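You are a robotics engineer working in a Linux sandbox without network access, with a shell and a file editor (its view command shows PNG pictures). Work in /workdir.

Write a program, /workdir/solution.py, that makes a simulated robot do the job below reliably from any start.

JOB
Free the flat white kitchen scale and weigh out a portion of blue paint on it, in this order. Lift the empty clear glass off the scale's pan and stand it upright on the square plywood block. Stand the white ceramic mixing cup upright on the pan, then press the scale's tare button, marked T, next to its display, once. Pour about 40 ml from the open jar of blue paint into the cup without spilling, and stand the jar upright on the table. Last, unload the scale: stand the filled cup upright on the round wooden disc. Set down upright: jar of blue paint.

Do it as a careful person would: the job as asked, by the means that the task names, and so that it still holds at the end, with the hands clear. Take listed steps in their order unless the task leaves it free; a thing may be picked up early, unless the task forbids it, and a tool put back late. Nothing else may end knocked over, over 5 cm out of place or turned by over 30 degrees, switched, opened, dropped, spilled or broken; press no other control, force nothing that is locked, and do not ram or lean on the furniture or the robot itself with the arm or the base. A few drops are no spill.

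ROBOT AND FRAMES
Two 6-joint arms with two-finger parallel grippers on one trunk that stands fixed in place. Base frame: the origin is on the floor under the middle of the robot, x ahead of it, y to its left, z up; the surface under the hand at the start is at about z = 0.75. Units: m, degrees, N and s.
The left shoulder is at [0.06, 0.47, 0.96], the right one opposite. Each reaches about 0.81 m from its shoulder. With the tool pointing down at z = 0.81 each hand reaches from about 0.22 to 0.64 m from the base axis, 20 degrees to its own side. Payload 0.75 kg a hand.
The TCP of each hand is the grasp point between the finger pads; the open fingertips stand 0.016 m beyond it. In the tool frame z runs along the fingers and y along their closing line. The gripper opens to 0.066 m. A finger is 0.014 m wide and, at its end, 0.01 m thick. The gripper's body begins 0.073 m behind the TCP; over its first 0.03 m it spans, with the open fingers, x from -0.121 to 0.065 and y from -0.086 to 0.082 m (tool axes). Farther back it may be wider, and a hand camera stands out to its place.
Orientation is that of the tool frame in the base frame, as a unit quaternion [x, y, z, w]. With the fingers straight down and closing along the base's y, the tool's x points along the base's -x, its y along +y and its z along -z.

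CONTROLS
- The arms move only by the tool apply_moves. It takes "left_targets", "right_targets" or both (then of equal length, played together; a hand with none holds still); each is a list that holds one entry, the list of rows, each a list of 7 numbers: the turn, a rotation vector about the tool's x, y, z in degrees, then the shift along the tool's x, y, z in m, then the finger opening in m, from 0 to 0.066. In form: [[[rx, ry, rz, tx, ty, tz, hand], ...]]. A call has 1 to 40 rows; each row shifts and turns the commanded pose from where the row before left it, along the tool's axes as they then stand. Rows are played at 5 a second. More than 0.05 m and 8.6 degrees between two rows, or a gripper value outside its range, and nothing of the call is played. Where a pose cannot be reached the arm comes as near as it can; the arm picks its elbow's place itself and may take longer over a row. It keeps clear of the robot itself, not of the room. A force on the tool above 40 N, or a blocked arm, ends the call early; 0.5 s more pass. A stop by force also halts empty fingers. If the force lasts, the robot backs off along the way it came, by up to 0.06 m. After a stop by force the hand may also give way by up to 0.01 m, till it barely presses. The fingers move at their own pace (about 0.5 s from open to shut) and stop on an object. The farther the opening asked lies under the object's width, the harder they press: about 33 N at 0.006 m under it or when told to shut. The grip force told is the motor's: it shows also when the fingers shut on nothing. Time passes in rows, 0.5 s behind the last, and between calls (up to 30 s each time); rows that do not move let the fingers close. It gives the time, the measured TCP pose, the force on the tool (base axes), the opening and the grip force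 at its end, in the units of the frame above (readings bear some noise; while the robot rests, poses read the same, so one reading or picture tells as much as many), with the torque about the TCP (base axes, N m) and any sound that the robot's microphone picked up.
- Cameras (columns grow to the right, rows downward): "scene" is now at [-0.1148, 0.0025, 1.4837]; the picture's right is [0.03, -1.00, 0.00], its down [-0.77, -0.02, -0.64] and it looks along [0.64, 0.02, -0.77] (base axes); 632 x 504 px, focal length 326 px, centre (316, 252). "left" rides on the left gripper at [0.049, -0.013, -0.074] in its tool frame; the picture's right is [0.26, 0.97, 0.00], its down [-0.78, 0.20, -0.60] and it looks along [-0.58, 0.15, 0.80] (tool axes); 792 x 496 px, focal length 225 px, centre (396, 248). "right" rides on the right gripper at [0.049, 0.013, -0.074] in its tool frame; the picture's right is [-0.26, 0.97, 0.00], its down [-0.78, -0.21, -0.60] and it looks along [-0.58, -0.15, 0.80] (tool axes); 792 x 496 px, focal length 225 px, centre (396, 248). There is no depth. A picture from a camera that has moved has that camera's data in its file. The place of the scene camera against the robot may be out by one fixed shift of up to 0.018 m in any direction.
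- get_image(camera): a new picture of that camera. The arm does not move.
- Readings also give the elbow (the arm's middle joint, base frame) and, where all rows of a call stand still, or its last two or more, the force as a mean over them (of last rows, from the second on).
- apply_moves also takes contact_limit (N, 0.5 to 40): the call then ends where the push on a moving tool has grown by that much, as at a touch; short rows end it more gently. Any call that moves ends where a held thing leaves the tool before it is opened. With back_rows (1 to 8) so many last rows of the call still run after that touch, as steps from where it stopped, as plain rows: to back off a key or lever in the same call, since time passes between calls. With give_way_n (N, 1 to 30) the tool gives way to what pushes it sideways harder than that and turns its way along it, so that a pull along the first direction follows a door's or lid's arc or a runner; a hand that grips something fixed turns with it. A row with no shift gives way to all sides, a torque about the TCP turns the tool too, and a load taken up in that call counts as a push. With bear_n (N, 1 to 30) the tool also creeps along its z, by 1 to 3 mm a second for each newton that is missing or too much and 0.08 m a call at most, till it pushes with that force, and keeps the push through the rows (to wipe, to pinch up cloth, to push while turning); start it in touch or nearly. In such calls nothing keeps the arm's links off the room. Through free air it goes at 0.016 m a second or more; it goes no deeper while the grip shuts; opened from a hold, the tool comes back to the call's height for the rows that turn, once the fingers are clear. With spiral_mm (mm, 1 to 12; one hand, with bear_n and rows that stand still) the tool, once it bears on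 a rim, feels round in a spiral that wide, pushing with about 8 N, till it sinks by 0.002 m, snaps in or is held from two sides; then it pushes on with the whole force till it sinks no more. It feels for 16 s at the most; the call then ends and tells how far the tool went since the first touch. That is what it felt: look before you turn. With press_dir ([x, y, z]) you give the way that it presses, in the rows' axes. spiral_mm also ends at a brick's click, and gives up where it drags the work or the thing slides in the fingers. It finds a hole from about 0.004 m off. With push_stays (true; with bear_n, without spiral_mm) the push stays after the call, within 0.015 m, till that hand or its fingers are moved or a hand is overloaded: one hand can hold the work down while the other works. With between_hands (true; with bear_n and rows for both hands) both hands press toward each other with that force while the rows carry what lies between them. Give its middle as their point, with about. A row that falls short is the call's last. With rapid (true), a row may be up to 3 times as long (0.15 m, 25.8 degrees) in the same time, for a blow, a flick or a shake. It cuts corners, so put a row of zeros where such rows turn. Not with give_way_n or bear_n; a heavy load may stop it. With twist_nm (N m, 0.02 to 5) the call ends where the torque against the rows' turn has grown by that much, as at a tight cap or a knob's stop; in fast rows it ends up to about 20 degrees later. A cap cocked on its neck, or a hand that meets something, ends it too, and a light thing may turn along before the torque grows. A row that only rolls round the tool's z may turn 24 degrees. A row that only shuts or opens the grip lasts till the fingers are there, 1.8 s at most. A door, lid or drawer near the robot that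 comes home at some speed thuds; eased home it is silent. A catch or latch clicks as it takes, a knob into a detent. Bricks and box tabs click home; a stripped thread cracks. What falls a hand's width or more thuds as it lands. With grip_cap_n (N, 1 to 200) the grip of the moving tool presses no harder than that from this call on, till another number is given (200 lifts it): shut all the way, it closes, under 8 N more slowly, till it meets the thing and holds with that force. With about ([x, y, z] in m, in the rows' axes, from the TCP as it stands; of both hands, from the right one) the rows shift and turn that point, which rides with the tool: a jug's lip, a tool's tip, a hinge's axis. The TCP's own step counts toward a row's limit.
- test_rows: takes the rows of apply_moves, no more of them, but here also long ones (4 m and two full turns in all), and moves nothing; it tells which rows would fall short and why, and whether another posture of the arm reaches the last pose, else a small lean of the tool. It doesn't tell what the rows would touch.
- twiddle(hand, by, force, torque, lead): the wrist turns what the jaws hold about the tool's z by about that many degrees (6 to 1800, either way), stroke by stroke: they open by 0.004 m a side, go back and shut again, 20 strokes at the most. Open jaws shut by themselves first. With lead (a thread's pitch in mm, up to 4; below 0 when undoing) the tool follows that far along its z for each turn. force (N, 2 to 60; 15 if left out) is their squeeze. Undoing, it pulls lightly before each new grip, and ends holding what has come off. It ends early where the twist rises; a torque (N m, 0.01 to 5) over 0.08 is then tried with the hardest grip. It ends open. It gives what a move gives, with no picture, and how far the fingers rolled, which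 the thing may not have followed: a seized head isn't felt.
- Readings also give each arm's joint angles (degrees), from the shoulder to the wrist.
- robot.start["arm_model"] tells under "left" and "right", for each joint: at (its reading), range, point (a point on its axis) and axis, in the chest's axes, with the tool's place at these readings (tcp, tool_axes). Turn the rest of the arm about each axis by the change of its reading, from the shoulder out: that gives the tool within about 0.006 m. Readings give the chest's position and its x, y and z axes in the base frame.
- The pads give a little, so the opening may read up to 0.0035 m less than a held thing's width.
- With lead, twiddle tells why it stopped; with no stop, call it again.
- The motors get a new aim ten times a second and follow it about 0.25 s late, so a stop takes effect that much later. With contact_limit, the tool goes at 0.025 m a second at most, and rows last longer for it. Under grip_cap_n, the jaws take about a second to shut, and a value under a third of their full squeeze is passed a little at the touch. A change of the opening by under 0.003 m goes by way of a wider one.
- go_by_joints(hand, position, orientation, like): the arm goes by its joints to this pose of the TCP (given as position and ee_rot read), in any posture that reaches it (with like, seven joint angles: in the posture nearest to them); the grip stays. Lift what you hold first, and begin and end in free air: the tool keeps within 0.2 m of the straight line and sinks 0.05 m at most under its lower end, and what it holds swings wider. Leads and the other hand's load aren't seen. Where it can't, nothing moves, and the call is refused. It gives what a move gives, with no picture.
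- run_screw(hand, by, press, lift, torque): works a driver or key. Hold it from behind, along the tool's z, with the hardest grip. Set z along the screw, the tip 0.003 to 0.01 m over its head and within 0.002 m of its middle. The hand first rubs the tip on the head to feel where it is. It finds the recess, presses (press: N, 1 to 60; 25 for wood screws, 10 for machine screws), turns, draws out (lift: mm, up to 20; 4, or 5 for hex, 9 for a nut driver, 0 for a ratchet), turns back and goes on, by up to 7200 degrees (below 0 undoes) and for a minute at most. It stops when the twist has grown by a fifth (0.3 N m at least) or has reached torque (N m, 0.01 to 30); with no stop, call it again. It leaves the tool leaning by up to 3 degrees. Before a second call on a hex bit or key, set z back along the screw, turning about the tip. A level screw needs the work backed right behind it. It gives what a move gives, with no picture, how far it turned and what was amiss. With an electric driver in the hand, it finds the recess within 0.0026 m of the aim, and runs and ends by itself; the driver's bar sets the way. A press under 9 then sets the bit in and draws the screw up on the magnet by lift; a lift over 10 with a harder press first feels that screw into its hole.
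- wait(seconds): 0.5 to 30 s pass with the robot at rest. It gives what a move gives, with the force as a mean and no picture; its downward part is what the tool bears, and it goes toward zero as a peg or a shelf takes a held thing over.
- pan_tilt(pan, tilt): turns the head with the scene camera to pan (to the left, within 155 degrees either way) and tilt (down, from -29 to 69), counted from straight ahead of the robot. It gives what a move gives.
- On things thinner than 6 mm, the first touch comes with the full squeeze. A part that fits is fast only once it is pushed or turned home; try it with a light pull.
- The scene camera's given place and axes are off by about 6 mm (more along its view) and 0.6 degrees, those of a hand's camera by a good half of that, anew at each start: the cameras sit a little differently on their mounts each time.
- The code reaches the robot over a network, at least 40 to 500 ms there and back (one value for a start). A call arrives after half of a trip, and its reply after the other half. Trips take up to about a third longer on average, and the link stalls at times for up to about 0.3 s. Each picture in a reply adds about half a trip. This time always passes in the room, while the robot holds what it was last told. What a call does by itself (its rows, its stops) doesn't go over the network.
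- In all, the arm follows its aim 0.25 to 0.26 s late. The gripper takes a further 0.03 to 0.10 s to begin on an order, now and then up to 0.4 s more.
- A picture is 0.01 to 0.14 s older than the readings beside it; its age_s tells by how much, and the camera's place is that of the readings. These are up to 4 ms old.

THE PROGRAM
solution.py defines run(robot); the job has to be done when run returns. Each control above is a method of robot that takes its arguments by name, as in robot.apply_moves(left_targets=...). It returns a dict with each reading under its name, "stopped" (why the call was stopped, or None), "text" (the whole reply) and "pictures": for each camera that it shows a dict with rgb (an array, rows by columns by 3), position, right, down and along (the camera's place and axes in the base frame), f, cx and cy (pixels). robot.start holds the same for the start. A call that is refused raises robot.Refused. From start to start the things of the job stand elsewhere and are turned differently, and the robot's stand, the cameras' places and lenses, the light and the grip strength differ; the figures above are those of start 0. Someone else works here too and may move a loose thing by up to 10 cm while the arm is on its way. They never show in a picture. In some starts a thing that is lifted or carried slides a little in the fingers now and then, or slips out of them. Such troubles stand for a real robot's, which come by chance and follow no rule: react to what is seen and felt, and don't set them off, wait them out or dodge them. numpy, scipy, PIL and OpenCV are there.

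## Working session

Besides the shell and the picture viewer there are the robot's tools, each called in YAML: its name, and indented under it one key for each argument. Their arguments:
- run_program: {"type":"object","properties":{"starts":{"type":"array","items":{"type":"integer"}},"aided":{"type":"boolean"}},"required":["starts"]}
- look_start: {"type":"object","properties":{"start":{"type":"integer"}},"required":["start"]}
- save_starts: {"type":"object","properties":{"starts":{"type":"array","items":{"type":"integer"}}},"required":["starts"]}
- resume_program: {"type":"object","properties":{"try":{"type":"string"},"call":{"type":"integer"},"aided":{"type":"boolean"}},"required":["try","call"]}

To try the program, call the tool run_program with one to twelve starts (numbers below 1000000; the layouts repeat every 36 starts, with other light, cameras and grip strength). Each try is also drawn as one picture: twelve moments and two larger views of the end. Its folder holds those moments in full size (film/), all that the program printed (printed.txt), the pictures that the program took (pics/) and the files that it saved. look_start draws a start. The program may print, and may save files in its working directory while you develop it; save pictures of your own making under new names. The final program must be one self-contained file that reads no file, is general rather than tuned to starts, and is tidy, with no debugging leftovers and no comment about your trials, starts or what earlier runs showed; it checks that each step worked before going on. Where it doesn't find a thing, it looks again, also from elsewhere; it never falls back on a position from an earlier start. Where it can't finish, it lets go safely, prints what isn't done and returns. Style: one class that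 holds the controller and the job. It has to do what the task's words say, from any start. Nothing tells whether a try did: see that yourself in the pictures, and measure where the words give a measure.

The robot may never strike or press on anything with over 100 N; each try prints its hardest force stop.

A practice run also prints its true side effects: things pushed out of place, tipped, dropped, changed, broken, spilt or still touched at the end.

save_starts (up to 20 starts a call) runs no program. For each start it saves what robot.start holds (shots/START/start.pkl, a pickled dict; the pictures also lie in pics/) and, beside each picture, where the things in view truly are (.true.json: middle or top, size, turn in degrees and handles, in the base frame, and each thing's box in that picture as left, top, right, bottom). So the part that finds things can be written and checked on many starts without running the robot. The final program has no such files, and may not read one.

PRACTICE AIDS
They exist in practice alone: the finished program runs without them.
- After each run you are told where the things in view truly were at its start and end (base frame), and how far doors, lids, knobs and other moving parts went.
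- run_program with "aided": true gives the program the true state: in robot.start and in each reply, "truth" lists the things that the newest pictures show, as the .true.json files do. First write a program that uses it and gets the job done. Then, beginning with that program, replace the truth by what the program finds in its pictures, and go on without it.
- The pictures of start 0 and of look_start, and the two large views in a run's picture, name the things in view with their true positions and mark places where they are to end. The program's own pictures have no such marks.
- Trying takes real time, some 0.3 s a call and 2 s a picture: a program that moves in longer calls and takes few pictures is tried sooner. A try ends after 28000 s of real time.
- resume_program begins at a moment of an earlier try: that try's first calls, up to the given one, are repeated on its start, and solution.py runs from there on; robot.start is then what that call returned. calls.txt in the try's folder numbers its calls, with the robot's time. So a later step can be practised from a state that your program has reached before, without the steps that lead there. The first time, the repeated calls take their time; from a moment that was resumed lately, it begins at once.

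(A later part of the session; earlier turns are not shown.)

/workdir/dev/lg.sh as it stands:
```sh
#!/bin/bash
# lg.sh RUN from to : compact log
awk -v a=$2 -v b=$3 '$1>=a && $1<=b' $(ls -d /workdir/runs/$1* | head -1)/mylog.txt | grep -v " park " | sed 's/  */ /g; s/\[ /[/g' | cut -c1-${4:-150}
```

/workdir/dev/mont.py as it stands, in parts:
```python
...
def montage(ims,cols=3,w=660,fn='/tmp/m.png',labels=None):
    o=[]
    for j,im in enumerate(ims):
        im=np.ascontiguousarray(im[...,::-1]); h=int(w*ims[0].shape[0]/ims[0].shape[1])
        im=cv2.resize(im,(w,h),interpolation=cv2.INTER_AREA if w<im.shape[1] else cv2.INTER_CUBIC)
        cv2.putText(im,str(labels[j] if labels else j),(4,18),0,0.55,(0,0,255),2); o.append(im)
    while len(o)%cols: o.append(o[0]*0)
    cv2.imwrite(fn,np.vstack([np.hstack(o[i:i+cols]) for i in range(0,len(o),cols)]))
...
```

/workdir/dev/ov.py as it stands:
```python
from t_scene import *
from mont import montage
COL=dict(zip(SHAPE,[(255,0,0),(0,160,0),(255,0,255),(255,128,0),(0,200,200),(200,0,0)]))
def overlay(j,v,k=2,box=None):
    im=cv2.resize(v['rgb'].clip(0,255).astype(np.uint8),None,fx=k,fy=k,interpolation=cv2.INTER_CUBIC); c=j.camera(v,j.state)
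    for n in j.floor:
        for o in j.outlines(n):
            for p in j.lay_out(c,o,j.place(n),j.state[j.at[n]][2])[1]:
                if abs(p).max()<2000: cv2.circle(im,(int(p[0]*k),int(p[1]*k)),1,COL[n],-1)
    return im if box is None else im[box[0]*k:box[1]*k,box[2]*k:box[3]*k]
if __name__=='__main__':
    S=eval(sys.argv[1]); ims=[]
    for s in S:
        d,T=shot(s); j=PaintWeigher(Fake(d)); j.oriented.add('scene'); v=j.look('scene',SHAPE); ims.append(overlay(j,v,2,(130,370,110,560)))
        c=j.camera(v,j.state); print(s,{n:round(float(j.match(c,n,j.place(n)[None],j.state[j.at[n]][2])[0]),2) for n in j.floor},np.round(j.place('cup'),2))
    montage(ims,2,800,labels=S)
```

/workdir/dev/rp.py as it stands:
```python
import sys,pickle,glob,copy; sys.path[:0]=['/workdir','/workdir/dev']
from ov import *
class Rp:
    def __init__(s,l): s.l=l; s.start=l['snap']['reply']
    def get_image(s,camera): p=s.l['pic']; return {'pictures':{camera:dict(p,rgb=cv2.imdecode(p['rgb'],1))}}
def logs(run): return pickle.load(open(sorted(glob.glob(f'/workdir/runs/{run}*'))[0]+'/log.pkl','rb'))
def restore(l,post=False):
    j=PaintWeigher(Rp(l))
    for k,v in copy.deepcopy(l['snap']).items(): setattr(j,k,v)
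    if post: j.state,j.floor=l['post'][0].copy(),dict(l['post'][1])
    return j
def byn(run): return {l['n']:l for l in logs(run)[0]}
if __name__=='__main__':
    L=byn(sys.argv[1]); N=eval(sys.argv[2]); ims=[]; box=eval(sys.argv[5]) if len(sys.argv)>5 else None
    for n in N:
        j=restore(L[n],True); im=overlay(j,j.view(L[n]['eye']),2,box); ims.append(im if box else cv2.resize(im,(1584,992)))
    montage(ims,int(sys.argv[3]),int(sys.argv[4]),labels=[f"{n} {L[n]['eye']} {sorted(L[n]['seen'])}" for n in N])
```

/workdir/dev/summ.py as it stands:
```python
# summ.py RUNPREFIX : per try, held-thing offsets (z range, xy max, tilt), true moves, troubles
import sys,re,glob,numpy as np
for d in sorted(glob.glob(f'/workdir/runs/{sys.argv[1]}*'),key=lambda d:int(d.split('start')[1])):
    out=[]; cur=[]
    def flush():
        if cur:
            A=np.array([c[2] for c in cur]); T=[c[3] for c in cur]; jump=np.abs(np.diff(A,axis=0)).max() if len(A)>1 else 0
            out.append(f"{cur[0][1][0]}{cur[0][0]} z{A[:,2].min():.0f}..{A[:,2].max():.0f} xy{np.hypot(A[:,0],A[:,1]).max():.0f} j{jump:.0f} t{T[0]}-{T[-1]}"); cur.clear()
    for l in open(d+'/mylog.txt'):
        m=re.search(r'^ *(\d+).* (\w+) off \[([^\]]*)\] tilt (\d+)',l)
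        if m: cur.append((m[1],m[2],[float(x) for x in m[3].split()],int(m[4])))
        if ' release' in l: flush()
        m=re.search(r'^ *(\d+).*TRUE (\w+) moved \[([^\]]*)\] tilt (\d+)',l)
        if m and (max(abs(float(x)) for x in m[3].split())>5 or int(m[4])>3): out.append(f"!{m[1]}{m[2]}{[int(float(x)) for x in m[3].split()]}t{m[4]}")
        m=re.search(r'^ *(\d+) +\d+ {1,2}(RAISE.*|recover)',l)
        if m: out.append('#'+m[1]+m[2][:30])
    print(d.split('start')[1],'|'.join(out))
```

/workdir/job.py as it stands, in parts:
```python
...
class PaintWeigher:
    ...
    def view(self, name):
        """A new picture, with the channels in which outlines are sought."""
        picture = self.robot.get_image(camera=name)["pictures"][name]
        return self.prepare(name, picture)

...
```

run_program:
  starts: [5,116,119,120,121,122,123,124,126,127,128,130]
  aided: true

```text
start 5: the program ran to its end; ended at 346 s after 163 calls; force stops 0; side effects: none; picture: runs/016_start5/film.png
truly, at the start (base frame, m): spare rinse glass middle [0.4, 0.168, 0.797], turned -90.0 degrees; plywood block middle [0.28, -0.164, 0.759], turned -87.0 degrees; mixing cup middle [0.298, 0.346, 0.776], turned -154.0 degrees; kitchen scale pan top [0.4, 0.168, 0.768], turned 0.0 degrees; kitchen scale tare button middle [0.455, 0.064, 0.769], slid to -0.0 (shut 0.0, open 0.002); jar of blue paint middle [0.465, -0.102, 0.781], turned 17.0 degrees; white table top [0.619, -0.412, 0.75], turned -90.0 degrees; wooden disc middle [0.649, 0.353, 0.754], turned -30.0 degrees; kitchen scale middle [0.4, 0.15, 0.759], turned 0.0 degrees; black turntable middle [0.686, -0.132, 0.813], turned to -0.0 degrees (shut 0.0, open 360.0)
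truly, at the end (base frame, m): spare rinse glass middle [0.28, -0.164, 0.797], turned -95.0 degrees; plywood block middle [0.28, -0.164, 0.759], turned -87.0 degrees; mixing cup middle [0.66, 0.348, 0.785], turned -141.0 degrees; kitchen scale pan top [0.4, 0.168, 0.768], turned 0.0 degrees; jar of blue paint middle [0.467, -0.104, 0.781], turned 18.0 degrees; white table top [0.619, -0.412, 0.75], turned -90.0 degrees; wooden disc middle [0.652, 0.353, 0.754], turned -30.0 degrees
truly, parts that move: kitchen scale tare button slides from 0 (shut) to 2 (open) mm: -0 at the start, -0 to 2 on the way, -0 at the end; black turntable turns from 0 (shut) to 360 (open) degrees: -0 at the start, -0 to -0 on the way, -0 at the end
Done, with 52 g of paint in the cup.
sim 345s real 1135s calls 163 pics 40

start 116: the program ran to its end; ended at 444 s after 179 calls; force stops 0; side effects: none; picture: runs/016_start116/film.png
truly, at the start (base frame, m): spare rinse glass middle [0.45, 0.118, 0.797], turned -90.0 degrees; plywood block middle [0.262, -0.276, 0.759], turned -145.0 degrees; mixing cup middle [0.385, 0.368, 0.776], turned -46.0 degrees; kitchen scale pan top [0.45, 0.118, 0.768], turned 0.0 degrees; jar of blue paint middle [0.404, -0.066, 0.781], turned -83.0 degrees; white table top [0.669, -0.462, 0.75], turned -90.0 degrees; wooden disc middle [0.669, 0.179, 0.754], turned 114.0 degrees; kitchen scale middle [0.45, 0.1, 0.759], turned 0.0 degrees
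truly, at the end (base frame, m): spare rinse glass middle [0.262, -0.27, 0.797], turned -51.0 degrees; plywood block middle [0.262, -0.276, 0.759], turned -145.0 degrees; mixing cup middle [0.412, 0.377, 0.776], turned -45.0 degrees; kitchen scale pan top [0.45, 0.118, 0.768], turned 0.0 degrees; kitchen scale tare button middle [0.505, 0.014, 0.769], slid to -0.0 (shut 0.0, open 0.002); jar of blue paint middle [0.407, -0.069, 0.781], turned -82.0 degrees; white table top [0.669, -0.462, 0.75], turned -90.0 degrees; wooden disc middle [0.669, 0.179, 0.754], turned 114.0 degrees
truly, parts that move: black turntable turns from 0 (shut) to 360 (open) degrees: -0 at the start, -0 to -0 on the way, -0 at the end; kitchen scale tare button slides from 0 (shut) to 2 (open) mm: -0 at the start, -0 to -0 on the way, -0 at the end
Trouble (stand the cup on the pan): nothing was felt where it should be
Trouble (stand the cup on the pan): nothing was felt where it should be
Trouble (stand the cup on the pan): nothing was felt where it should be
Trouble (stand the cup on the pan): nothing was felt where it should be
Not done: stand the cup on the pan; tare the scale; pour the paint; stand the jar on the table; stand the cup on the disc; check the result
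sim 444s real 786s calls 179 pics 33

start 119: the program ran to its end; ended at 344 s after 185 calls; force stops 0; side effects: none; picture: runs/016_start119/film.png
truly, at the start (base frame, m): spare rinse glass middle [0.4, 0.218, 0.797], turned -90.0 degrees; plywood block middle [0.268, -0.109, 0.759], turned -5.0 degrees; mixing cup middle [0.236, 0.366, 0.776], turned 96.0 degrees; kitchen scale pan top [0.4, 0.218, 0.768], turned 0.0 degrees; kitchen scale tare button middle [0.455, 0.114, 0.769], slid to -0.0 (shut 0.0, open 0.002); jar of blue paint middle [0.383, 0.035, 0.781], turned -98.0 degrees; white table top [0.619, -0.362, 0.75], turned -90.0 degrees; wooden disc middle [0.51, 0.476, 0.754], turned -111.0 degrees; kitchen scale middle [0.4, 0.2, 0.759], turned 0.0 degrees
truly, at the end (base frame, m): spare rinse glass middle [0.268, -0.111, 0.797], turned -155.0 degrees; plywood block middle [0.269, -0.111, 0.759], turned -5.0 degrees; mixing cup middle [0.511, 0.475, 0.785], turned 127.0 degrees; kitchen scale pan top [0.4, 0.218, 0.768], turned 0.0 degrees; kitchen scale tare button middle [0.455, 0.114, 0.769], slid to -0.0 (shut 0.0, open 0.002); jar of blue paint middle [0.397, 0.022, 0.781], turned -97.0 degrees; white table top [0.619, -0.362, 0.75], turned -90.0 degrees; wooden disc middle [0.51, 0.476, 0.754], turned -111.0 degrees; kitchen scale middle [0.4, 0.2, 0.759], turned 0.0 degrees
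truly, parts that move: kitchen scale tare button slides from 0 (shut) to 2 (open) mm: -0 at the start, -0 to 2 on the way, -0 at the end; black turntable turns from 0 (shut) to 360 (open) degrees: -0 at the start, -0 to -0 on the way, -0 at the end
Done, with 52 g of paint in the cup.
sim 344s real 1123s calls 185 pics 48

start 120: the program ran to its end; ended at 440 s after 194 calls; force stops 3, the hardest at 43 N; side effects: none; picture: runs/016_start120/film.png
truly, at the start (base frame, m): spare rinse glass middle [0.4, 0.168, 0.797], turned -90.0 degrees; plywood block middle [0.323, -0.245, 0.759], turned -156.0 degrees; mixing cup middle [0.228, 0.349, 0.776], turned 138.0 degrees; kitchen scale pan top [0.4, 0.168, 0.768], turned 0.0 degrees; kitchen scale tare button middle [0.455, 0.064, 0.769], slid to -0.0 (shut 0.0, open 0.002); jar of blue paint middle [0.346, -0.122, 0.781], turned -113.0 degrees; white table top [0.619, -0.412, 0.75], turned -90.0 degrees; wooden disc middle [0.525, 0.374, 0.754], turned -17.0 degrees; kitchen scale middle [0.4, 0.15, 0.759], turned 0.0 degrees; black turntable middle [0.686, -0.132, 0.813], turned to -0.0 degrees (shut 0.0, open 360.0); rinse glass middle [0.635, -0.324, 0.779], turned -105.0 degrees
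truly, at the end (base frame, m): spare rinse glass middle [0.326, -0.246, 0.797], turned -38.0 degrees; plywood block middle [0.323, -0.245, 0.759], turned -156.0 degrees; mixing cup middle [0.228, 0.349, 0.776], turned 138.0 degrees; kitchen scale pan top [0.4, 0.168, 0.768], turned 0.0 degrees; kitchen scale tare button middle [0.455, 0.064, 0.769], slid to -0.0 (shut 0.0, open 0.002); jar of blue paint middle [0.346, -0.122, 0.781], turned -113.0 degrees; white table top [0.619, -0.412, 0.75], turned -90.0 degrees; wooden disc middle [0.525, 0.374, 0.754], turned -17.0 degrees; rinse glass middle [0.635, -0.324, 0.779], turned -105.0 degrees
truly, parts that move: kitchen scale tare button slides from 0 (shut) to 2 (open) mm: -0 at the start, -0 to -0 on the way, -0 at the end; black turntable turns from 0 (shut) to 360 (open) degrees: -0 at the start, -0 to 76.1 on the way, 66.4 at the end
Trouble (stand the glass on the block): the right hand was stopped (stopped in row 3 (right hand): the force on the tool passed its limit at 40 N (the readings are from after the stop); the commanded pose is now the measured one)
Trouble (stand the cup on the pan): the cup does not get onto the scale
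Trouble (stand the cup on the pan): the cup does not get onto the scale
Trouble (stand the cup on the pan): the right hand was stopped (stopped in row 5 (right hand): the force on the tool passed its limit at 40 N (the readings are from after the stop); the commanded pose is now the measured one)
Trouble (stand the cup on the pan): the right hand was stopped (stopped in row 4 (right hand): the force on the tool passed its limit at 43 N (the readings are from after the stop); the commanded pose is now the measured one)
Not done: stand the cup on the pan; tare the scale; pour the paint; stand the jar on the table; stand the cup on the disc; check the result
sim 440s real 773s calls 194 pics 78

start 121: the program ran to its end; ended at 356 s after 198 calls; force stops 0; side effects: none; picture: runs/016_start121/film.png
truly, at the start (base frame, m): spare rinse glass middle [0.4, 0.168, 0.797], turned -90.0 degrees; plywood block middle [0.274, -0.228, 0.759], turned 163.0 degrees; mixing cup middle [0.329, 0.365, 0.776], turned 27.0 degrees; kitchen scale pan top [0.4, 0.168, 0.768], turned 0.0 degrees; kitchen scale tare button middle [0.455, 0.064, 0.769], slid to -0.0 (shut 0.0, open 0.002); jar of blue paint middle [0.476, -0.027, 0.781], turned -47.0 degrees; white table top [0.619, -0.412, 0.75], turned -90.0 degrees; wooden disc middle [0.514, 0.405, 0.754], turned -10.0 degrees; kitchen scale middle [0.4, 0.15, 0.759], turned 0.0 degrees; black turntable middle [0.686, -0.132, 0.813], turned to -0.0 degrees (shut 0.0, open 360.0); rinse glass middle [0.635, -0.324, 0.779], turned -105.0 degrees
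truly, at the end (base frame, m): spare rinse glass middle [0.277, -0.23, 0.797], turned -111.0 degrees; plywood block middle [0.274, -0.228, 0.759], turned 163.0 degrees; mixing cup middle [0.516, 0.404, 0.785], turned 0.0 degrees; kitchen scale pan top [0.4, 0.168, 0.768], turned 0.0 degrees; jar of blue paint middle [0.477, -0.026, 0.781], turned -48.0 degrees; white table top [0.619, -0.412, 0.75], turned -90.0 degrees; wooden disc middle [0.516, 0.406, 0.754], turned -11.0 degrees
truly, parts that move: kitchen scale tare button slides from 0 (shut) to 2 (open) mm: -0 at the start, -0 to 2 on the way, -0 at the end; black turntable turns from 0 (shut) to 360 (open) degrees: -0 at the start, -0 to -0 on the way, -0 at the end
Done, with 52 g of paint in the cup.
sim 356s real 1095s calls 198 pics 46

start 122: the program ran to its end; ended at 354 s after 183 calls; force stops 0; side effects: none; picture: runs/016_start122/film.png
truly, at the start (base frame, m): spare rinse glass middle [0.4, 0.168, 0.797], turned -90.0 degrees; plywood block middle [0.268, -0.185, 0.759], turned 73.0 degrees; mixing cup middle [0.239, 0.367, 0.776], turned -60.0 degrees; kitchen scale pan top [0.4, 0.168, 0.768], turned 0.0 degrees; kitchen scale tare button middle [0.455, 0.064, 0.769], slid to -0.0 (shut 0.0, open 0.002); jar of blue paint middle [0.315, -0.053, 0.781], turned 24.0 degrees; white table top [0.619, -0.412, 0.75], turned -90.0 degrees; wooden disc middle [0.574, 0.266, 0.754], turned -168.0 degrees; kitchen scale middle [0.4, 0.15, 0.759], turned 0.0 degrees; black turntable middle [0.686, -0.132, 0.813], turned to -0.0 degrees (shut 0.0, open 360.0)
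truly, at the end (base frame, m): spare rinse glass middle [0.269, -0.185, 0.797], turned 167.0 degrees; plywood block middle [0.268, -0.186, 0.759], turned 73.0 degrees; mixing cup middle [0.577, 0.263, 0.785], turned -51.0 degrees; kitchen scale pan top [0.4, 0.168, 0.768], turned 0.0 degrees; jar of blue paint middle [0.315, -0.052, 0.781], turned 24.0 degrees; white table top [0.619, -0.412, 0.75], turned -90.0 degrees; wooden disc middle [0.575, 0.266, 0.754], turned -169.0 degrees
truly, parts that move: kitchen scale tare button slides from 0 (shut) to 2 (open) mm: -0 at the start, -0 to 2 on the way, -0 at the end; black turntable turns from 0 (shut) to 360 (open) degrees: -0 at the start, -0 to -0 on the way, -0 at the end
Trouble (stand the cup on the pan): the fingers missed the cup
Done, with 53 g of paint in the cup.
sim 353s real 1109s calls 183 pics 45

start 123: the program ran to its end; ended at 365 s after 196 calls; force stops 0; side effects: none; picture: runs/016_start123/film.png
truly, at the start (base frame, m): spare rinse glass middle [0.45, 0.118, 0.797], turned -90.0 degrees; plywood block middle [0.265, -0.19, 0.759], turned -91.0 degrees; mixing cup middle [0.278, 0.231, 0.776], turned 16.0 degrees; kitchen scale pan top [0.45, 0.118, 0.768], turned 0.0 degrees; jar of blue paint middle [0.52, -0.134, 0.781], turned 79.0 degrees; white table top [0.669, -0.462, 0.75], turned -90.0 degrees; wooden disc middle [0.586, 0.36, 0.754], turned 77.0 degrees; kitchen scale middle [0.45, 0.1, 0.759], turned 0.0 degrees
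truly, at the end (base frame, m): spare rinse glass middle [0.265, -0.193, 0.797], turned -109.0 degrees; plywood block middle [0.265, -0.191, 0.759], turned -91.0 degrees; mixing cup middle [0.588, 0.359, 0.785], turned 46.0 degrees; kitchen scale pan top [0.45, 0.118, 0.768], turned 0.0 degrees; jar of blue paint middle [0.373, -0.072, 0.781], turned 95.0 degrees; white table top [0.669, -0.462, 0.75], turned -90.0 degrees; wooden disc middle [0.587, 0.36, 0.754], turned 77.0 degrees
truly, parts that move: black turntable turns from 0 (shut) to 360 (open) degrees: -0 at the start, -0 to -0 on the way, -0 at the end; kitchen scale tare button slides from 0 (shut) to 2 (open) mm: -0 at the start, -0 to 2 on the way, -0 at the end
Done, with 53 g of paint in the cup.
sim 364s real 1093s calls 196 pics 44

start 124: the program ran to its end; ended at 329 s after 167 calls; force stops 0; side effects: none; picture: runs/016_start124/film.png
truly, at the start (base frame, m): spare rinse glass middle [0.4, 0.118, 0.797], turned -90.0 degrees; plywood block middle [0.312, -0.205, 0.759], turned 92.0 degrees; mixing cup middle [0.269, 0.36, 0.776], turned 17.0 degrees; kitchen scale pan top [0.4, 0.118, 0.768], turned 0.0 degrees; kitchen scale tare button middle [0.455, 0.014, 0.769], slid to -0.0 (shut 0.0, open 0.002); jar of blue paint middle [0.367, -0.074, 0.781], turned -107.0 degrees; white table top [0.619, -0.462, 0.75], turned -90.0 degrees; wooden disc middle [0.584, 0.374, 0.754], turned -22.0 degrees; kitchen scale middle [0.4, 0.1, 0.759], turned 0.0 degrees; black turntable middle [0.686, -0.182, 0.813], turned to -0.0 degrees (shut 0.0, open 360.0)
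truly, at the end (base frame, m): spare rinse glass middle [0.315, -0.209, 0.797], turned -69.0 degrees; plywood block middle [0.314, -0.203, 0.759], turned 92.0 degrees; mixing cup middle [0.59, 0.378, 0.785], turned 18.0 degrees; kitchen scale pan top [0.4, 0.118, 0.768], turned 0.0 degrees; jar of blue paint middle [0.368, -0.074, 0.781], turned -106.0 degrees; white table top [0.619, -0.462, 0.75], turned -90.0 degrees; wooden disc middle [0.585, 0.374, 0.754], turned -22.0 degrees; rinse glass middle [0.635, -0.374, 0.779], turned -105.0 degrees
truly, parts that move: kitchen scale tare button slides from 0 (shut) to 2 (open) mm: -0 at the start, -0 to 2 on the way, -0 at the end; black turntable turns from 0 (shut) to 360 (open) degrees: -0 at the start, -0 to -0 on the way, -0 at the end
Done, with 53 g of paint in the cup.
sim 328s real 1086s calls 167 pics 41

start 126: the program ran to its end; ended at 313 s after 174 calls; force stops 0; side effects: none; picture: runs/016_start126/film.png
truly, at the start (base frame, m): spare rinse glass middle [0.4, 0.168, 0.797], turned -90.0 degrees; plywood block middle [0.412, -0.172, 0.759], turned -38.0 degrees; mixing cup middle [0.264, 0.421, 0.776], turned 103.0 degrees; kitchen scale pan top [0.4, 0.168, 0.768], turned 0.0 degrees; kitchen scale tare button middle [0.455, 0.064, 0.769], slid to -0.0 (shut 0.0, open 0.002); jar of blue paint middle [0.394, -0.013, 0.781], turned -136.0 degrees; white table top [0.619, -0.412, 0.75], turned -90.0 degrees; wooden disc middle [0.639, 0.377, 0.754], turned 32.0 degrees; kitchen scale middle [0.4, 0.15, 0.759], turned 0.0 degrees; black turntable middle [0.686, -0.132, 0.813], turned to -0.0 degrees (shut 0.0, open 360.0)
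truly, at the end (base frame, m): spare rinse glass middle [0.413, -0.172, 0.797], turned -65.0 degrees; plywood block middle [0.414, -0.17, 0.759], turned -38.0 degrees; mixing cup middle [0.64, 0.374, 0.785], turned 65.0 degrees; kitchen scale pan top [0.4, 0.168, 0.768], turned 0.0 degrees; jar of blue paint middle [0.398, -0.04, 0.781], turned -137.0 degrees; white table top [0.619, -0.412, 0.75], turned -90.0 degrees; wooden disc middle [0.64, 0.377, 0.754], turned 32.0 degrees
truly, parts that move: kitchen scale tare button slides from 0 (shut) to 2 (open) mm: -0 at the start, -0 to 2 on the way, -0 at the end; black turntable turns from 0 (shut) to 360 (open) degrees: -0 at the start, -0 to -0 on the way, -0 at the end
Done, with 54 g of paint in the cup.
sim 313s real 1070s calls 174 pics 40

start 127: the program ran to its end; ended at 393 s after 194 calls; force stops 0; side effects: none; picture: runs/016_start127/film.png
truly, at the start (base frame, m): spare rinse glass middle [0.45, 0.118, 0.797], turned -90.0 degrees; plywood block middle [0.311, -0.138, 0.759], turned 125.0 degrees; mixing cup middle [0.366, 0.34, 0.776], turned -176.0 degrees; kitchen scale pan top [0.45, 0.118, 0.768], turned 0.0 degrees; kitchen scale tare button middle [0.505, 0.014, 0.769], slid to -0.0 (shut 0.0, open 0.002); jar of blue paint middle [0.45, -0.134, 0.781], turned -69.0 degrees; white table top [0.669, -0.462, 0.75], turned -90.0 degrees; wooden disc middle [0.667, 0.265, 0.754], turned -35.0 degrees; kitchen scale middle [0.45, 0.1, 0.759], turned 0.0 degrees
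truly, at the end (base frame, m): spare rinse glass middle [0.316, -0.141, 0.797], turned -79.0 degrees; plywood block middle [0.311, -0.139, 0.759], turned 125.0 degrees; mixing cup middle [0.679, 0.251, 0.785], turned -121.0 degrees; kitchen scale pan top [0.45, 0.118, 0.768], turned 0.0 degrees; jar of blue paint middle [0.308, -0.004, 0.781], turned -43.0 degrees; white table top [0.669, -0.462, 0.75], turned -90.0 degrees; wooden disc middle [0.674, 0.248, 0.754], turned -36.0 degrees
truly, parts that move: kitchen scale tare button slides from 0 (shut) to 2 (open) mm: -0 at the start, -0 to 2 on the way, -0 at the end; black turntable turns from 0 (shut) to 360 (open) degrees: -0 at the start, -0 to -0 on the way, -0 at the end
Done, with 52 g of paint in the cup.
sim 393s real 1213s calls 194 pics 44

start 128: the program ran to its end; ended at 404 s after 203 calls; force stops 0; side effects: none; picture: runs/016_start128/film.png
truly, at the start (base frame, m): spare rinse glass middle [0.45, 0.168, 0.797], turned -90.0 degrees; plywood block middle [0.417, -0.226, 0.759], turned 173.0 degrees; mixing cup middle [0.334, 0.358, 0.776], turned 143.0 degrees; kitchen scale pan top [0.45, 0.168, 0.768], turned 0.0 degrees; kitchen scale tare button middle [0.505, 0.064, 0.769], slid to -0.0 (shut 0.0, open 0.002); jar of blue paint middle [0.438, -0.061, 0.781], turned -171.0 degrees; white table top [0.669, -0.412, 0.75], turned -90.0 degrees; wooden disc middle [0.475, 0.37, 0.754], turned -54.0 degrees; kitchen scale middle [0.45, 0.15, 0.759], turned 0.0 degrees; black turntable middle [0.736, -0.132, 0.813], turned to -0.0 degrees (shut 0.0, open 360.0)
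truly, at the end (base frame, m): spare rinse glass middle [0.421, -0.224, 0.797], turned -160.0 degrees; plywood block middle [0.419, -0.225, 0.759], turned 173.0 degrees; mixing cup middle [0.477, 0.366, 0.785], turned 157.0 degrees; kitchen scale pan top [0.45, 0.168, 0.768], turned 0.0 degrees; kitchen scale tare button middle [0.505, 0.064, 0.769], slid to -0.0 (shut 0.0, open 0.002); jar of blue paint middle [0.441, -0.062, 0.781], turned -170.0 degrees; white table top [0.669, -0.412, 0.75], turned -90.0 degrees; wooden disc middle [0.476, 0.37, 0.754], turned -54.0 degrees
truly, parts that move: kitchen scale tare button slides from 0 (shut) to 2 (open) mm: -0 at the start, -0 to 2 on the way, -0 at the end; black turntable turns from 0 (shut) to 360 (open) degrees: -0 at the start, -0 to -0 on the way, -0 at the end
Done, with 54 g of paint in the cup.
sim 404s real 1171s calls 203 pics 48

start 130: the program ran to its end; ended at 355 s after 170 calls; force stops 0; side effects: none; picture: runs/016_start130/film.png
truly, at the start (base frame, m): spare rinse glass middle [0.4, 0.168, 0.797], turned -90.0 degrees; plywood block middle [0.382, -0.164, 0.759], turned 56.0 degrees; mixing cup middle [0.26, 0.313, 0.776], turned 175.0 degrees; kitchen scale pan top [0.4, 0.168, 0.768], turned 0.0 degrees; kitchen scale tare button middle [0.455, 0.064, 0.769], slid to -0.0 (shut 0.0, open 0.002); jar of blue paint middle [0.45, -0.022, 0.781], turned -133.0 degrees; white table top [0.619, -0.412, 0.75], turned -90.0 degrees; wooden disc middle [0.624, 0.353, 0.754], turned 120.0 degrees; kitchen scale middle [0.4, 0.15, 0.759], turned 0.0 degrees; black turntable middle [0.686, -0.132, 0.813], turned to -0.0 degrees (shut 0.0, open 360.0); rinse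 glass middle [0.635, -0.324, 0.779], turned -105.0 degrees
truly, at the end (base frame, m): spare rinse glass middle [0.383, -0.162, 0.797], turned -62.0 degrees; plywood block middle [0.383, -0.164, 0.759], turned 56.0 degrees; mixing cup middle [0.628, 0.348, 0.785], turned 169.0 degrees; kitchen scale pan top [0.4, 0.168, 0.768], turned 0.0 degrees; jar of blue paint middle [0.452, -0.026, 0.781], turned -133.0 degrees; white table top [0.619, -0.412, 0.75], turned -90.0 degrees; wooden disc middle [0.626, 0.353, 0.754], turned 120.0 degrees
truly, parts that move: kitchen scale tare button slides from 0 (shut) to 2 (open) mm: -0 at the start, -0 to 2 on the way, -0 at the end; black turntable turns from 0 (shut) to 360 (open) degrees: -0 at the start, -0 to -0 on the way, -0 at the end
Done, with 52 g of paint in the cup.
sim 354s real 1116s calls 170 pics 40
```

```bash
cd /workdir; cp job.py dev/job_016.py; python dev/summ.py 016 | cut -c1-420; echo; bash dev/lg.sh 016_start116 44 72 130 | grep -v look
```

```text
5 g20 z-1..3 xy5 j4 t0-4|c44 z-5..-1 xy5 j3 t3-1|j84 z-2..2 xy6 j2 t0-0|c146 z-4..-0 xy2 j3 t3-5
116 g21 z-18..-0 xy11 j18 t1-0|#59recover|c42 z-12..-2 xy10 j6 t3-0|#102recover|#118recover|c89 z-7..-1 xy7 j5 t4-7|#161recover|c146 z-6..0 xy8 j4 t3-8|!171cup[7, 14, -3]t0
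119 !17glass[-25, -81, 0]t0|g33 z-4..-1 xy5 j2 t1-0|!56cup[-1, 11, 0]t1|c57 z-2..-1 xy6 j1 t4-2|j100 z-1..4 xy9 j2 t1-0|c162 z0..1 xy6 j1 t4-3
120 #31recover|g30 z-0..1 xy6 j8 t1-1|!53glass[-47, -86, 0]t0|g68 z2..4 xy5 j2 t1-1|#113recover|#145recover|#170recover|#188recover
121 g20 z-1..1 xy4 j1 t0-0|!38glass[42, -81, 0]t0|g52 z-2..-1 xy3 j1 t0-0|c76 z-1..0 xy2 j1 t3-2|!90cup[-9, 1, -1]t0|j121 z-3..3 xy5 j2 t1-0|c182 z-4..-2 xy2 j2 t4-3
122 g21 z-2..2 xy8 j4 t1-0|!39cup[45, 39, 0]t0|!40cup[17, 15, 0]t0|#45recover|c60 z-6..-2 xy7 j2 t3-2|!71cup[-12, -11, -1]t0|j100 z-2..2 xy8 j1 t0-1|c163 z-1..1 xy8 j2 t5-3
123 g20 z-2..1 xy6 j4 t1-0|!45cup[5, 7, 0]t0|c46 z-2..-1 xy4 j2 t4-3|j89 z1..2 xy7 j1 t1-0|j115 z-0..3 xy2 j2 t1-0|c178 z1..3 xy4 j2 t3-3
124 g21 z-4..-0 xy6 j4 t2-0|!46cup[-3, 10, 0]t0|c47 z-5..-2 xy4 j3 t2-2|j89 z-1..2 xy4 j2 t1-0|c151 z-4..-2 xy7 j2 t3-3
126 g25 z-1..1 xy4 j1 t1-0|c51 z-3..0 xy4 j4 t4-3|j94 z-0..3 xy4 j2 t1-1|c159 z-5..-3 xy7 j4 t3-3
127 g20 z-2..-0 xy11 j3 t1-0|c44 z-2..-0 xy9 j2 t3-3|j92 z-2..-1 xy8 j2 t1-1|j117 z-1..4 xy7 j2 t1-1|c177 z-25..-18 xy9 j5 t8-2|!186cup[3, -12, 0]t3|!186disc[3, -12, 0]t0
128 !14glass[48, 30, 0]t0|g28 z-2..1 xy3 j2 t1-0|g52 z2..4 xy6 j2 t1-0|c79 z-3..-1 xy2 j2 t4-3|j120 z-3..4 xy5 j3 t1-1|c184 z1..3 xy4 j1 t4-3
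130 g21 z-1..2 xy4 j3 t1-1|!47cup[-3, 9, 0]t1|c48 z-4..-1 xy3 j2 t4-3|j90 z-2..3 xy4 j2 t0-0|c152 z-2..-0 xy7 j4 t4-3

 44 127 mv l 19 [497. 125.4 921.7] lag [-0.3 -0.2 0.6] F [-10. 8.2 -0.7] w 2.2 cup off [-7.5 5. -3.3] tilt 5 
 45 127 put [347.7 -43. 768. ] -0.7171367438442218 scale
 46 138 mv l 13 [384.7 -18.6 921.9] lag [1.8 -1. 0.1] F [-17.4 27.2 -6.6] w 2.2 cup off [-8.5 5.3 -5.6] tilt 5 
 48 138 feel_down left 2.0 0.008
 49 149 mv l 8 [355.8 1.1 841.4] lag [0.6 3. -19.5] F [14.5 -21.9 -3.6] w 2.2 cup off [-7.9 6.2 -5.8] tilt 5 
 50 151 mv l 2 [353.6 0.4 851.9] lag [-1.3 3.7 -19.9] F [6.4 -11.3 -7.3] w 2.2 cup off [-7.6 6.4 -5.1] tilt 5 
 51 152 mv l 3 [356.4 -2.8 840.7] lag [0.6 -2.6 4.4] F [1.7 -1.3 4.3] w 2.2 cup off [-7.9 5.6 -6.3] tilt 4 
 52 154 mv l 3 [355.5 -1.9 835.9] lag [0.1 -2.7 4.6] F [2.3 -4.2 4.1] w 2.2 cup off [-7.1 6.7 -6.4] tilt 4 
 53 155 mv l 3 [355.6 -1.9 831.8] lag [0.2 -2.7 5.5] F [2.3 -3.5 4.4] w 2.2 cup off [-7.2 6.6 -5.3] tilt 4 
 54 157 mv l 3 [355.6 -2.2 827.5] lag [0.2 -3. 6.2] F [0.5 -0.9 4.8] w 2.2 cup off [-7.3 6.9 -6. ] tilt 4 
 55 159 mv l 3 [355.9 -2.4 823. ] lag [0.5 -3.2 6.7] F [2.7 -3.3 4.8] w 2.2 cup off [-6.6 6. -5.5] tilt 4 
 56 160 mv l 3 [355.6 -1.7 819.9] lag [0.4 -3.3 6.6] F [1.2 -3.7 4.6] w 2.2 cup off [-6.4 6.3 -6.3] tilt 4 
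 57 162 mv l 3 [355.9 -1.5 816.2] lag [0.7 -3.1 5.9] F [-0.3 -0.8 5.2] w 2.2 cup off [-6.7 6.1 -5.6] tilt 4 
 58 164 mv l 3 [355.6 -0.7 812.7] lag [0.4 -2.3 5.4] F [2. -4. 4.5] w 2.2 cup off [-6.5 6.2 -6.1] tilt 4 
 59 165 mv l 3 [355.9 0.5 807.4] lag [0.7 -1.1 3.1] F [-5.8 7.6 3.5] w 2.2 cup off [-6.7 5.9 -5.5] tilt 5 
 59 165 RAISE nothing was felt where it should be
 59 165 RAISE nothing was felt where it should be
 59 165 recover
 60 168 mv l 9 [354.4 10. 911.6] lag [-2.8 -0.5 -23. ] F [-0.1 -0.4 -8.9] w 1.8 cup off [-8.1 3.8 -11.3] tilt 5 
 60 168 find scale block disc jar glass
 61 175 mv l 28 [431.3 376.2 911. ] lag [-0.5 -2.4 -9.3] F [15.9 -2.7 -2.5] w 1.8 cup off [-8.1 0.9 -11.1] tilt 3 
 62 175 set_aside
 62 175 put [397.3 366.9 750. ] -17.001852262143654
 63 179 mv l 2 [429.8 377.4 907. ] lag [-1.1 -2.1 0.7] F [-12.6 1.2 -1.9] w 1.8 cup off [-7.9 1.3 -11.9] tilt 3 
 63 179 feel_down left 2.0 0.008
 64 182 mv l 9 [395.5 396.6 836.7] lag [0.3 -4.7 4.4] F [2.3 -1.2 4.9] w 1.8 cup off [-8.3 0.7 -11.4] tilt 3 
 65 184 mv l 2 [394.7 401.1 832.2] lag [-2.6 -4.5 1.6] F [-12.7 0.8 0.2] w 1.8 cup off [-8.1 1. -10.7] tilt 3 
 66 185 mv l 2 [396. 400.6 837.9] lag [-5.6 -2. -9. ] F [0.4 0.5 -10.3] w 1.8 cup off [-8.4 1.6 -11.3] tilt 3 
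 67 187 mv l 3 [398.6 398.2 820.2] lag [2.3 -3.4 5. ] F [2.6 0.2 5.1] w 1.8 cup off [-8.1 0.5 -11.7] tilt 3 
 68 188 mv l 3 [398.8 398.4 814.4] lag [3. -4.3 4.2] F [1.1 0.1 5.2] w 1.8 cup off [-8.2 1.1 -10.9] tilt 3 
 69 190 mv l 3 [398.7 398.9 810.7] lag [3.4 -4.8 5.5] F [2.3 -0.6 8. ] w 1.8 cup off [-8.2 0.5 -11.2] tilt 3 
 70 191 mv l 3 [399.7 400.4 808.7] lag [4.9 -3.9 8.5] F [2.6 1.2 14.2] w 2.2 cup off [-8.5 -0.2 -9.2] tilt 1 
 71 193 mv l 3 [400.4 400.4 807.8] lag [5.6 -3.9 10.6] F [0.2 1.8 19.7] w 2.3 cup off [-9.5 -0.3 -9.3] tilt 0 
 71 193 release
 72 194 mv l 2 [397.1 400.8 800.4] lag [2.3 -3.5 3.2] F [3.1 0.5 4.9] w 36.1 
```

```bash
cd /workdir; bash dev/lg.sh 016_start120 0 22 210
```

```text
 3 3 find scale block disc jar glass cup
 4 8 mv r 21 [298.3 -500.6 1021.5] lag [0.7 -0.3 -2.6] F [12.7 0. 6.8] w 66.1 
 5 12 mv l 14 [297.8 549.1 1019.6] lag [0.3 -0.8 -4.8] F [11. 2.5 4.5] w 66.2 
 6 12 look scene scale[0. 0.]e[3.1 -5.5] block[0. 0.]e[4.5 -16.6] disc[0. 0.]e[5.8 4.4] jar[0. 0.]e[4.8 -11.9] glass[0. 0.]e[3.1 -1.7] q 
 6 12 visit left [403.5 162.5 768. ]
 7 28 mv l 21 [436.1 149.7 996.5] lag [0.9 1.5 2.2] F [-9.1 9.5 -2.8] w 66.2 
 8 28 look left scale[1.8 -5.9]e[4.9 -11.4] disc[-0.6 -9.4]e[5.2 -5. ] jar[0.3 -4.6]e[5.1 -16.5] glass[0.2 -7.7]e[3.2 -9.4] cup[0. 0.]e[362. -346.5] q [0.4 -0.5 -0.2 -2.6 -1.1 -0.5]
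 8 28 visit right [378.4 -43.1 759.2]
 9 36 mv l 21 [294.1 554.7 1016.8] lag [1.2 0. -4.5] F [11.3 3. 4.5] w 66.2 
 10 41 mv r 23 [352.6 -53.3 988.4] lag [-0.8 -3.5 2.4] F [-10.8 -17.4 -5.2] w 66.1 
 11 41 look right scale[-1.6 2.8]e[3.3 -8.6] block[-1.5 3.3]e[3.9 -17.8] jar[-2.9 4.6]e[2.2 -11.9] glass[-0.9 2.6]e[2.4 -6.8] q [-0.8 -0.7 -0.3 0.1 3.2 -3.1]
 11 41 visit left [403.3 141.4 750. ]
 12 49 mv r 23 [310.7 -496.3 1015.3] lag [2.2 0.5 -3.6] F [12.6 0.1 4. ] w 66.1 
 13 54 mv l 22 [435.3 132.9 973. ] lag [1. 2.3 2.1] F [-15. 15.4 -5.7] w 66.2 
 14 54 look left scale[0.2 -0.3]e[3.5 -8.9] disc[0.3 -1. ]e[5. -3.5] jar[0.6 -0.6]e[2.9 -12.5] glass[-0. -0.6]e[2.3 -7.4] cup[-0.8 -0.6]e[358.5 -344.4] q [0.5 -0.5 -0.1 -2.6 -0.9 -0.2]
 14 54 pick glass ('right', 45, 1) 61.50501776047761
 15 61 mv l 22 [296.6 553.1 1018.4] lag [2. -0.1 -3.5] F [12.4 2.7 4.5] w 66.2 
 16 68 mv r 32 [359.4 119.4 920.4] lag [-0.4 -3.8 2.9] F [-10.3 -19. 0.7] w 66.1 
 17 68 look right glass[-0.5 0.4]e[1.9 -7. ] cup[-4.7 -12.6]e[353.8 -357. ] q [-0.9 -0.5 -0.4 0.4 3.4 -3.2]
 18 72 mv r 8 [382.7 154. 852.3] lag [-1.8 -0.6 2. ] F [-13.7 -23.5 3.2] w 66.1 
 19 72 look right disc[-2.8 4.1]e[2.2 0.6] q [-1. -0.5 -0.4 0.4 3.2 -3.2]
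 20 72 look scene scale[0.6 0.1]e[4.1 -8. ] block[1. 0.2]e[5.1 -16.7] disc[1.5 -1.5]e[3.7 -0.9] jar[1.1 -0.4]e[3.9 -11.9] glass[0.6 1.4]e[3.1 -5.1] cup[3.7 0.2]e[357.8 -356.7] q 
 21 81 mv r 6 [371.6 131.7 906.5] lag [0.2 1. -18.1] F [11. 22.1 -4.6] w 66.1 
 21 81 pick glass ('right', 45, 1) 61.536241159652
 22 82 mv r 2 [365.6 117.9 919.7] lag [-0.3 -0.1 -19. ] F [11.5 22.1 -2.7] w 66.1 
```

```bash
cd /workdir; bash dev/lg.sh 016_start116 20 44 200 | grep -v "mv r .*lag.*w 65" | cut -c1-200; cd dev; cat > mix.py <<'EOF'
# mix.py "[(run,n),..]" cols w [box]: overlays of logged looks from several runs
from rp import *
N=eval(sys.argv[1]); ims=[]; lab=[]; C={}
for run,n in N:
    L=C.setdefault(run,None) or byn(run); C[run]=L; j=restore(L[n],True); eye=L[n]['eye']
    ims.append(overlay(j,j.view(eye),2,(120,420,90,570)) if eye=='scene' else cv2.resize(overlay(j,j.view(eye),2,None),(960,600))); lab.append(f"{run[9:]}:{n} {eye} {''.join(sorted(x[0] for x in L[n]['seen']))}")
montage(ims,int(sys.argv[2]),int(sys.argv[3]),labels=lab)
EOF
OMP_NUM_THREADS=1 python mix.py "[('016_start120',6),('016_start120',8),('016_start120',17),('016_start120',19)]" 2 700
```

```text
 20 67 mv r 2 [457.4 108.6 803.9] lag [0.3 -0. 2.8] F [-13.7 -18.1 3.2] w 47.2 
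 21 69 mv r 7 [456.7 107.2 831. ] lag [-0.9 -5.3 -32.5] F [4.9 2.8 -9.6] w 47.2 glass off [-6.4 6.7 -0.1] tilt 1 
 22 72 mv r 11 [430.6 74. 927.4] lag [2. -0.1 -22.9] F [15. 23.1 -3. ] w 47.9 glass off [-4.8 7.6 -17.9] tilt 1 
 22 72 put [265.1 -283.5 768. ] 102.27952424683073 block
 23 79 mv r 29 [277.4 -319.8 936.9] lag [3.1 1.2 -1. ] F [11.9 3.2 -5.1] w 47.6 glass off [-5.2 7.8 -14.8] tilt 2 
 24 79 look right block[1.1 1.7]e[4.2 -5.8] jar[0.2 0.7]e[7.8 -4.9] q [0.7 0.2 -0.1 -3.6 -1. 1.8]
 24 79 feel_down right 2.0 0.008
 25 83 mv r 11 [272. -275.6 845.9] lag [3.7 3.1 5.1] F [1.3 -1.7 4.9] w 47.6 glass off [-5.4 8.6 -14.1] tilt 2 
 26 85 mv r 3 [272.1 -276.6 828.5] lag [4. 3.5 5. ] F [2.6 -1.2 5.5] w 47.6 glass off [-5. 9.3 -14.1] tilt 1 
 27 86 mv r 3 [272.7 -275.9 824.2] lag [4.6 4.2 5.7] F [2. -0.5 9.3] w 47.6 glass off [-5.4 8.4 -13.8] tilt 2 
 28 88 mv r 3 [273.4 -274.5 823.3] lag [5.9 6.3 9.8] F [-2.8 -1.9 21.8] w 47.7 glass off [-5.9 7.9 -13.9] tilt 0 
 28 88 release
 32 94 look right block[-0. 0.2]e[4.2 -5.6] glass[-1.1 1.9]e[5.1 -6.7] q [0.8 0.2 -0.2 -3.7 -0.9 1.9]
 32 94 pick cup ('left', 0, 1) -16.808631758784564
 34 106 mv l 12 [428.3 376. 906.4] lag [-3.3 -0.1 1.5] F [-11.6 3.9 0.9] w 35.9 
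 35 106 look left scale[0.4 -0.5]e[8.4 -4.7] cup[1.8 -1.7]e[12.1 -1. ] q [1. 0.1 -0.1 -2.9 -2.3 -1.8]
 36 109 mv l 8 [399.9 403.2 855. ] lag [2.8 -3.4 4.9] F [1.9 -0.3 6. ] w 35.9 
 37 109 look left scale[-0.1 0. ]e[8.3 -4.7] cup[0.2 -0.1]e[12.3 -1.1] q [1. 0.1 -0. -2.9 -2.4 -1.8]
 38 112 mv l 3 [397.1 404.2 842.3] lag [1.4 -3.8 5. ] F [3. -0.5 6.2] w 35.9 
 39 113 mv l 3 [398.6 400. 818.2] lag [2.9 -2.9 4.6] F [3. -0.2 5.9] w 35.9 
 40 115 mv l 3 [396.5 398.7 799.6] lag [1.9 -3.4 5.4] F [2.8 0. 6.1] w 35.9 
 41 116 TRUE cup moved [3. -1. 0.] tilt 0
 41 116 mv l 2 [396.3 398.2 799.3] lag [1.7 -3.9 5.1] F [-0.2 2.6 10.1] w 3.1 
 42 119 mv l 7 [397.2 400.8 841.7] lag [-6.1 -3.2 -11. ] F [-1.3 -0.6 -11. ] w 2.2 cup off [-8.3 2.9 -2.5] tilt 3 
 43 122 mv l 8 [429.1 377.5 897.5] lag [-4.5 -1.6 -7.2] F [-5.1 1.7 -6. ] w 2.2 cup off [-8.6 3.5 -2.3] tilt 4 
 43 122 put [458.4 113.3 768. ] -17.83484803478222 scale
 44 127 mv l 19 [497. 125.4 921.7] lag [-0.3 -0.2 0.6] F [-10. 8.2 -0.7] w 2.2 cup off [-7.5 5. -3.3] tilt 5 
```

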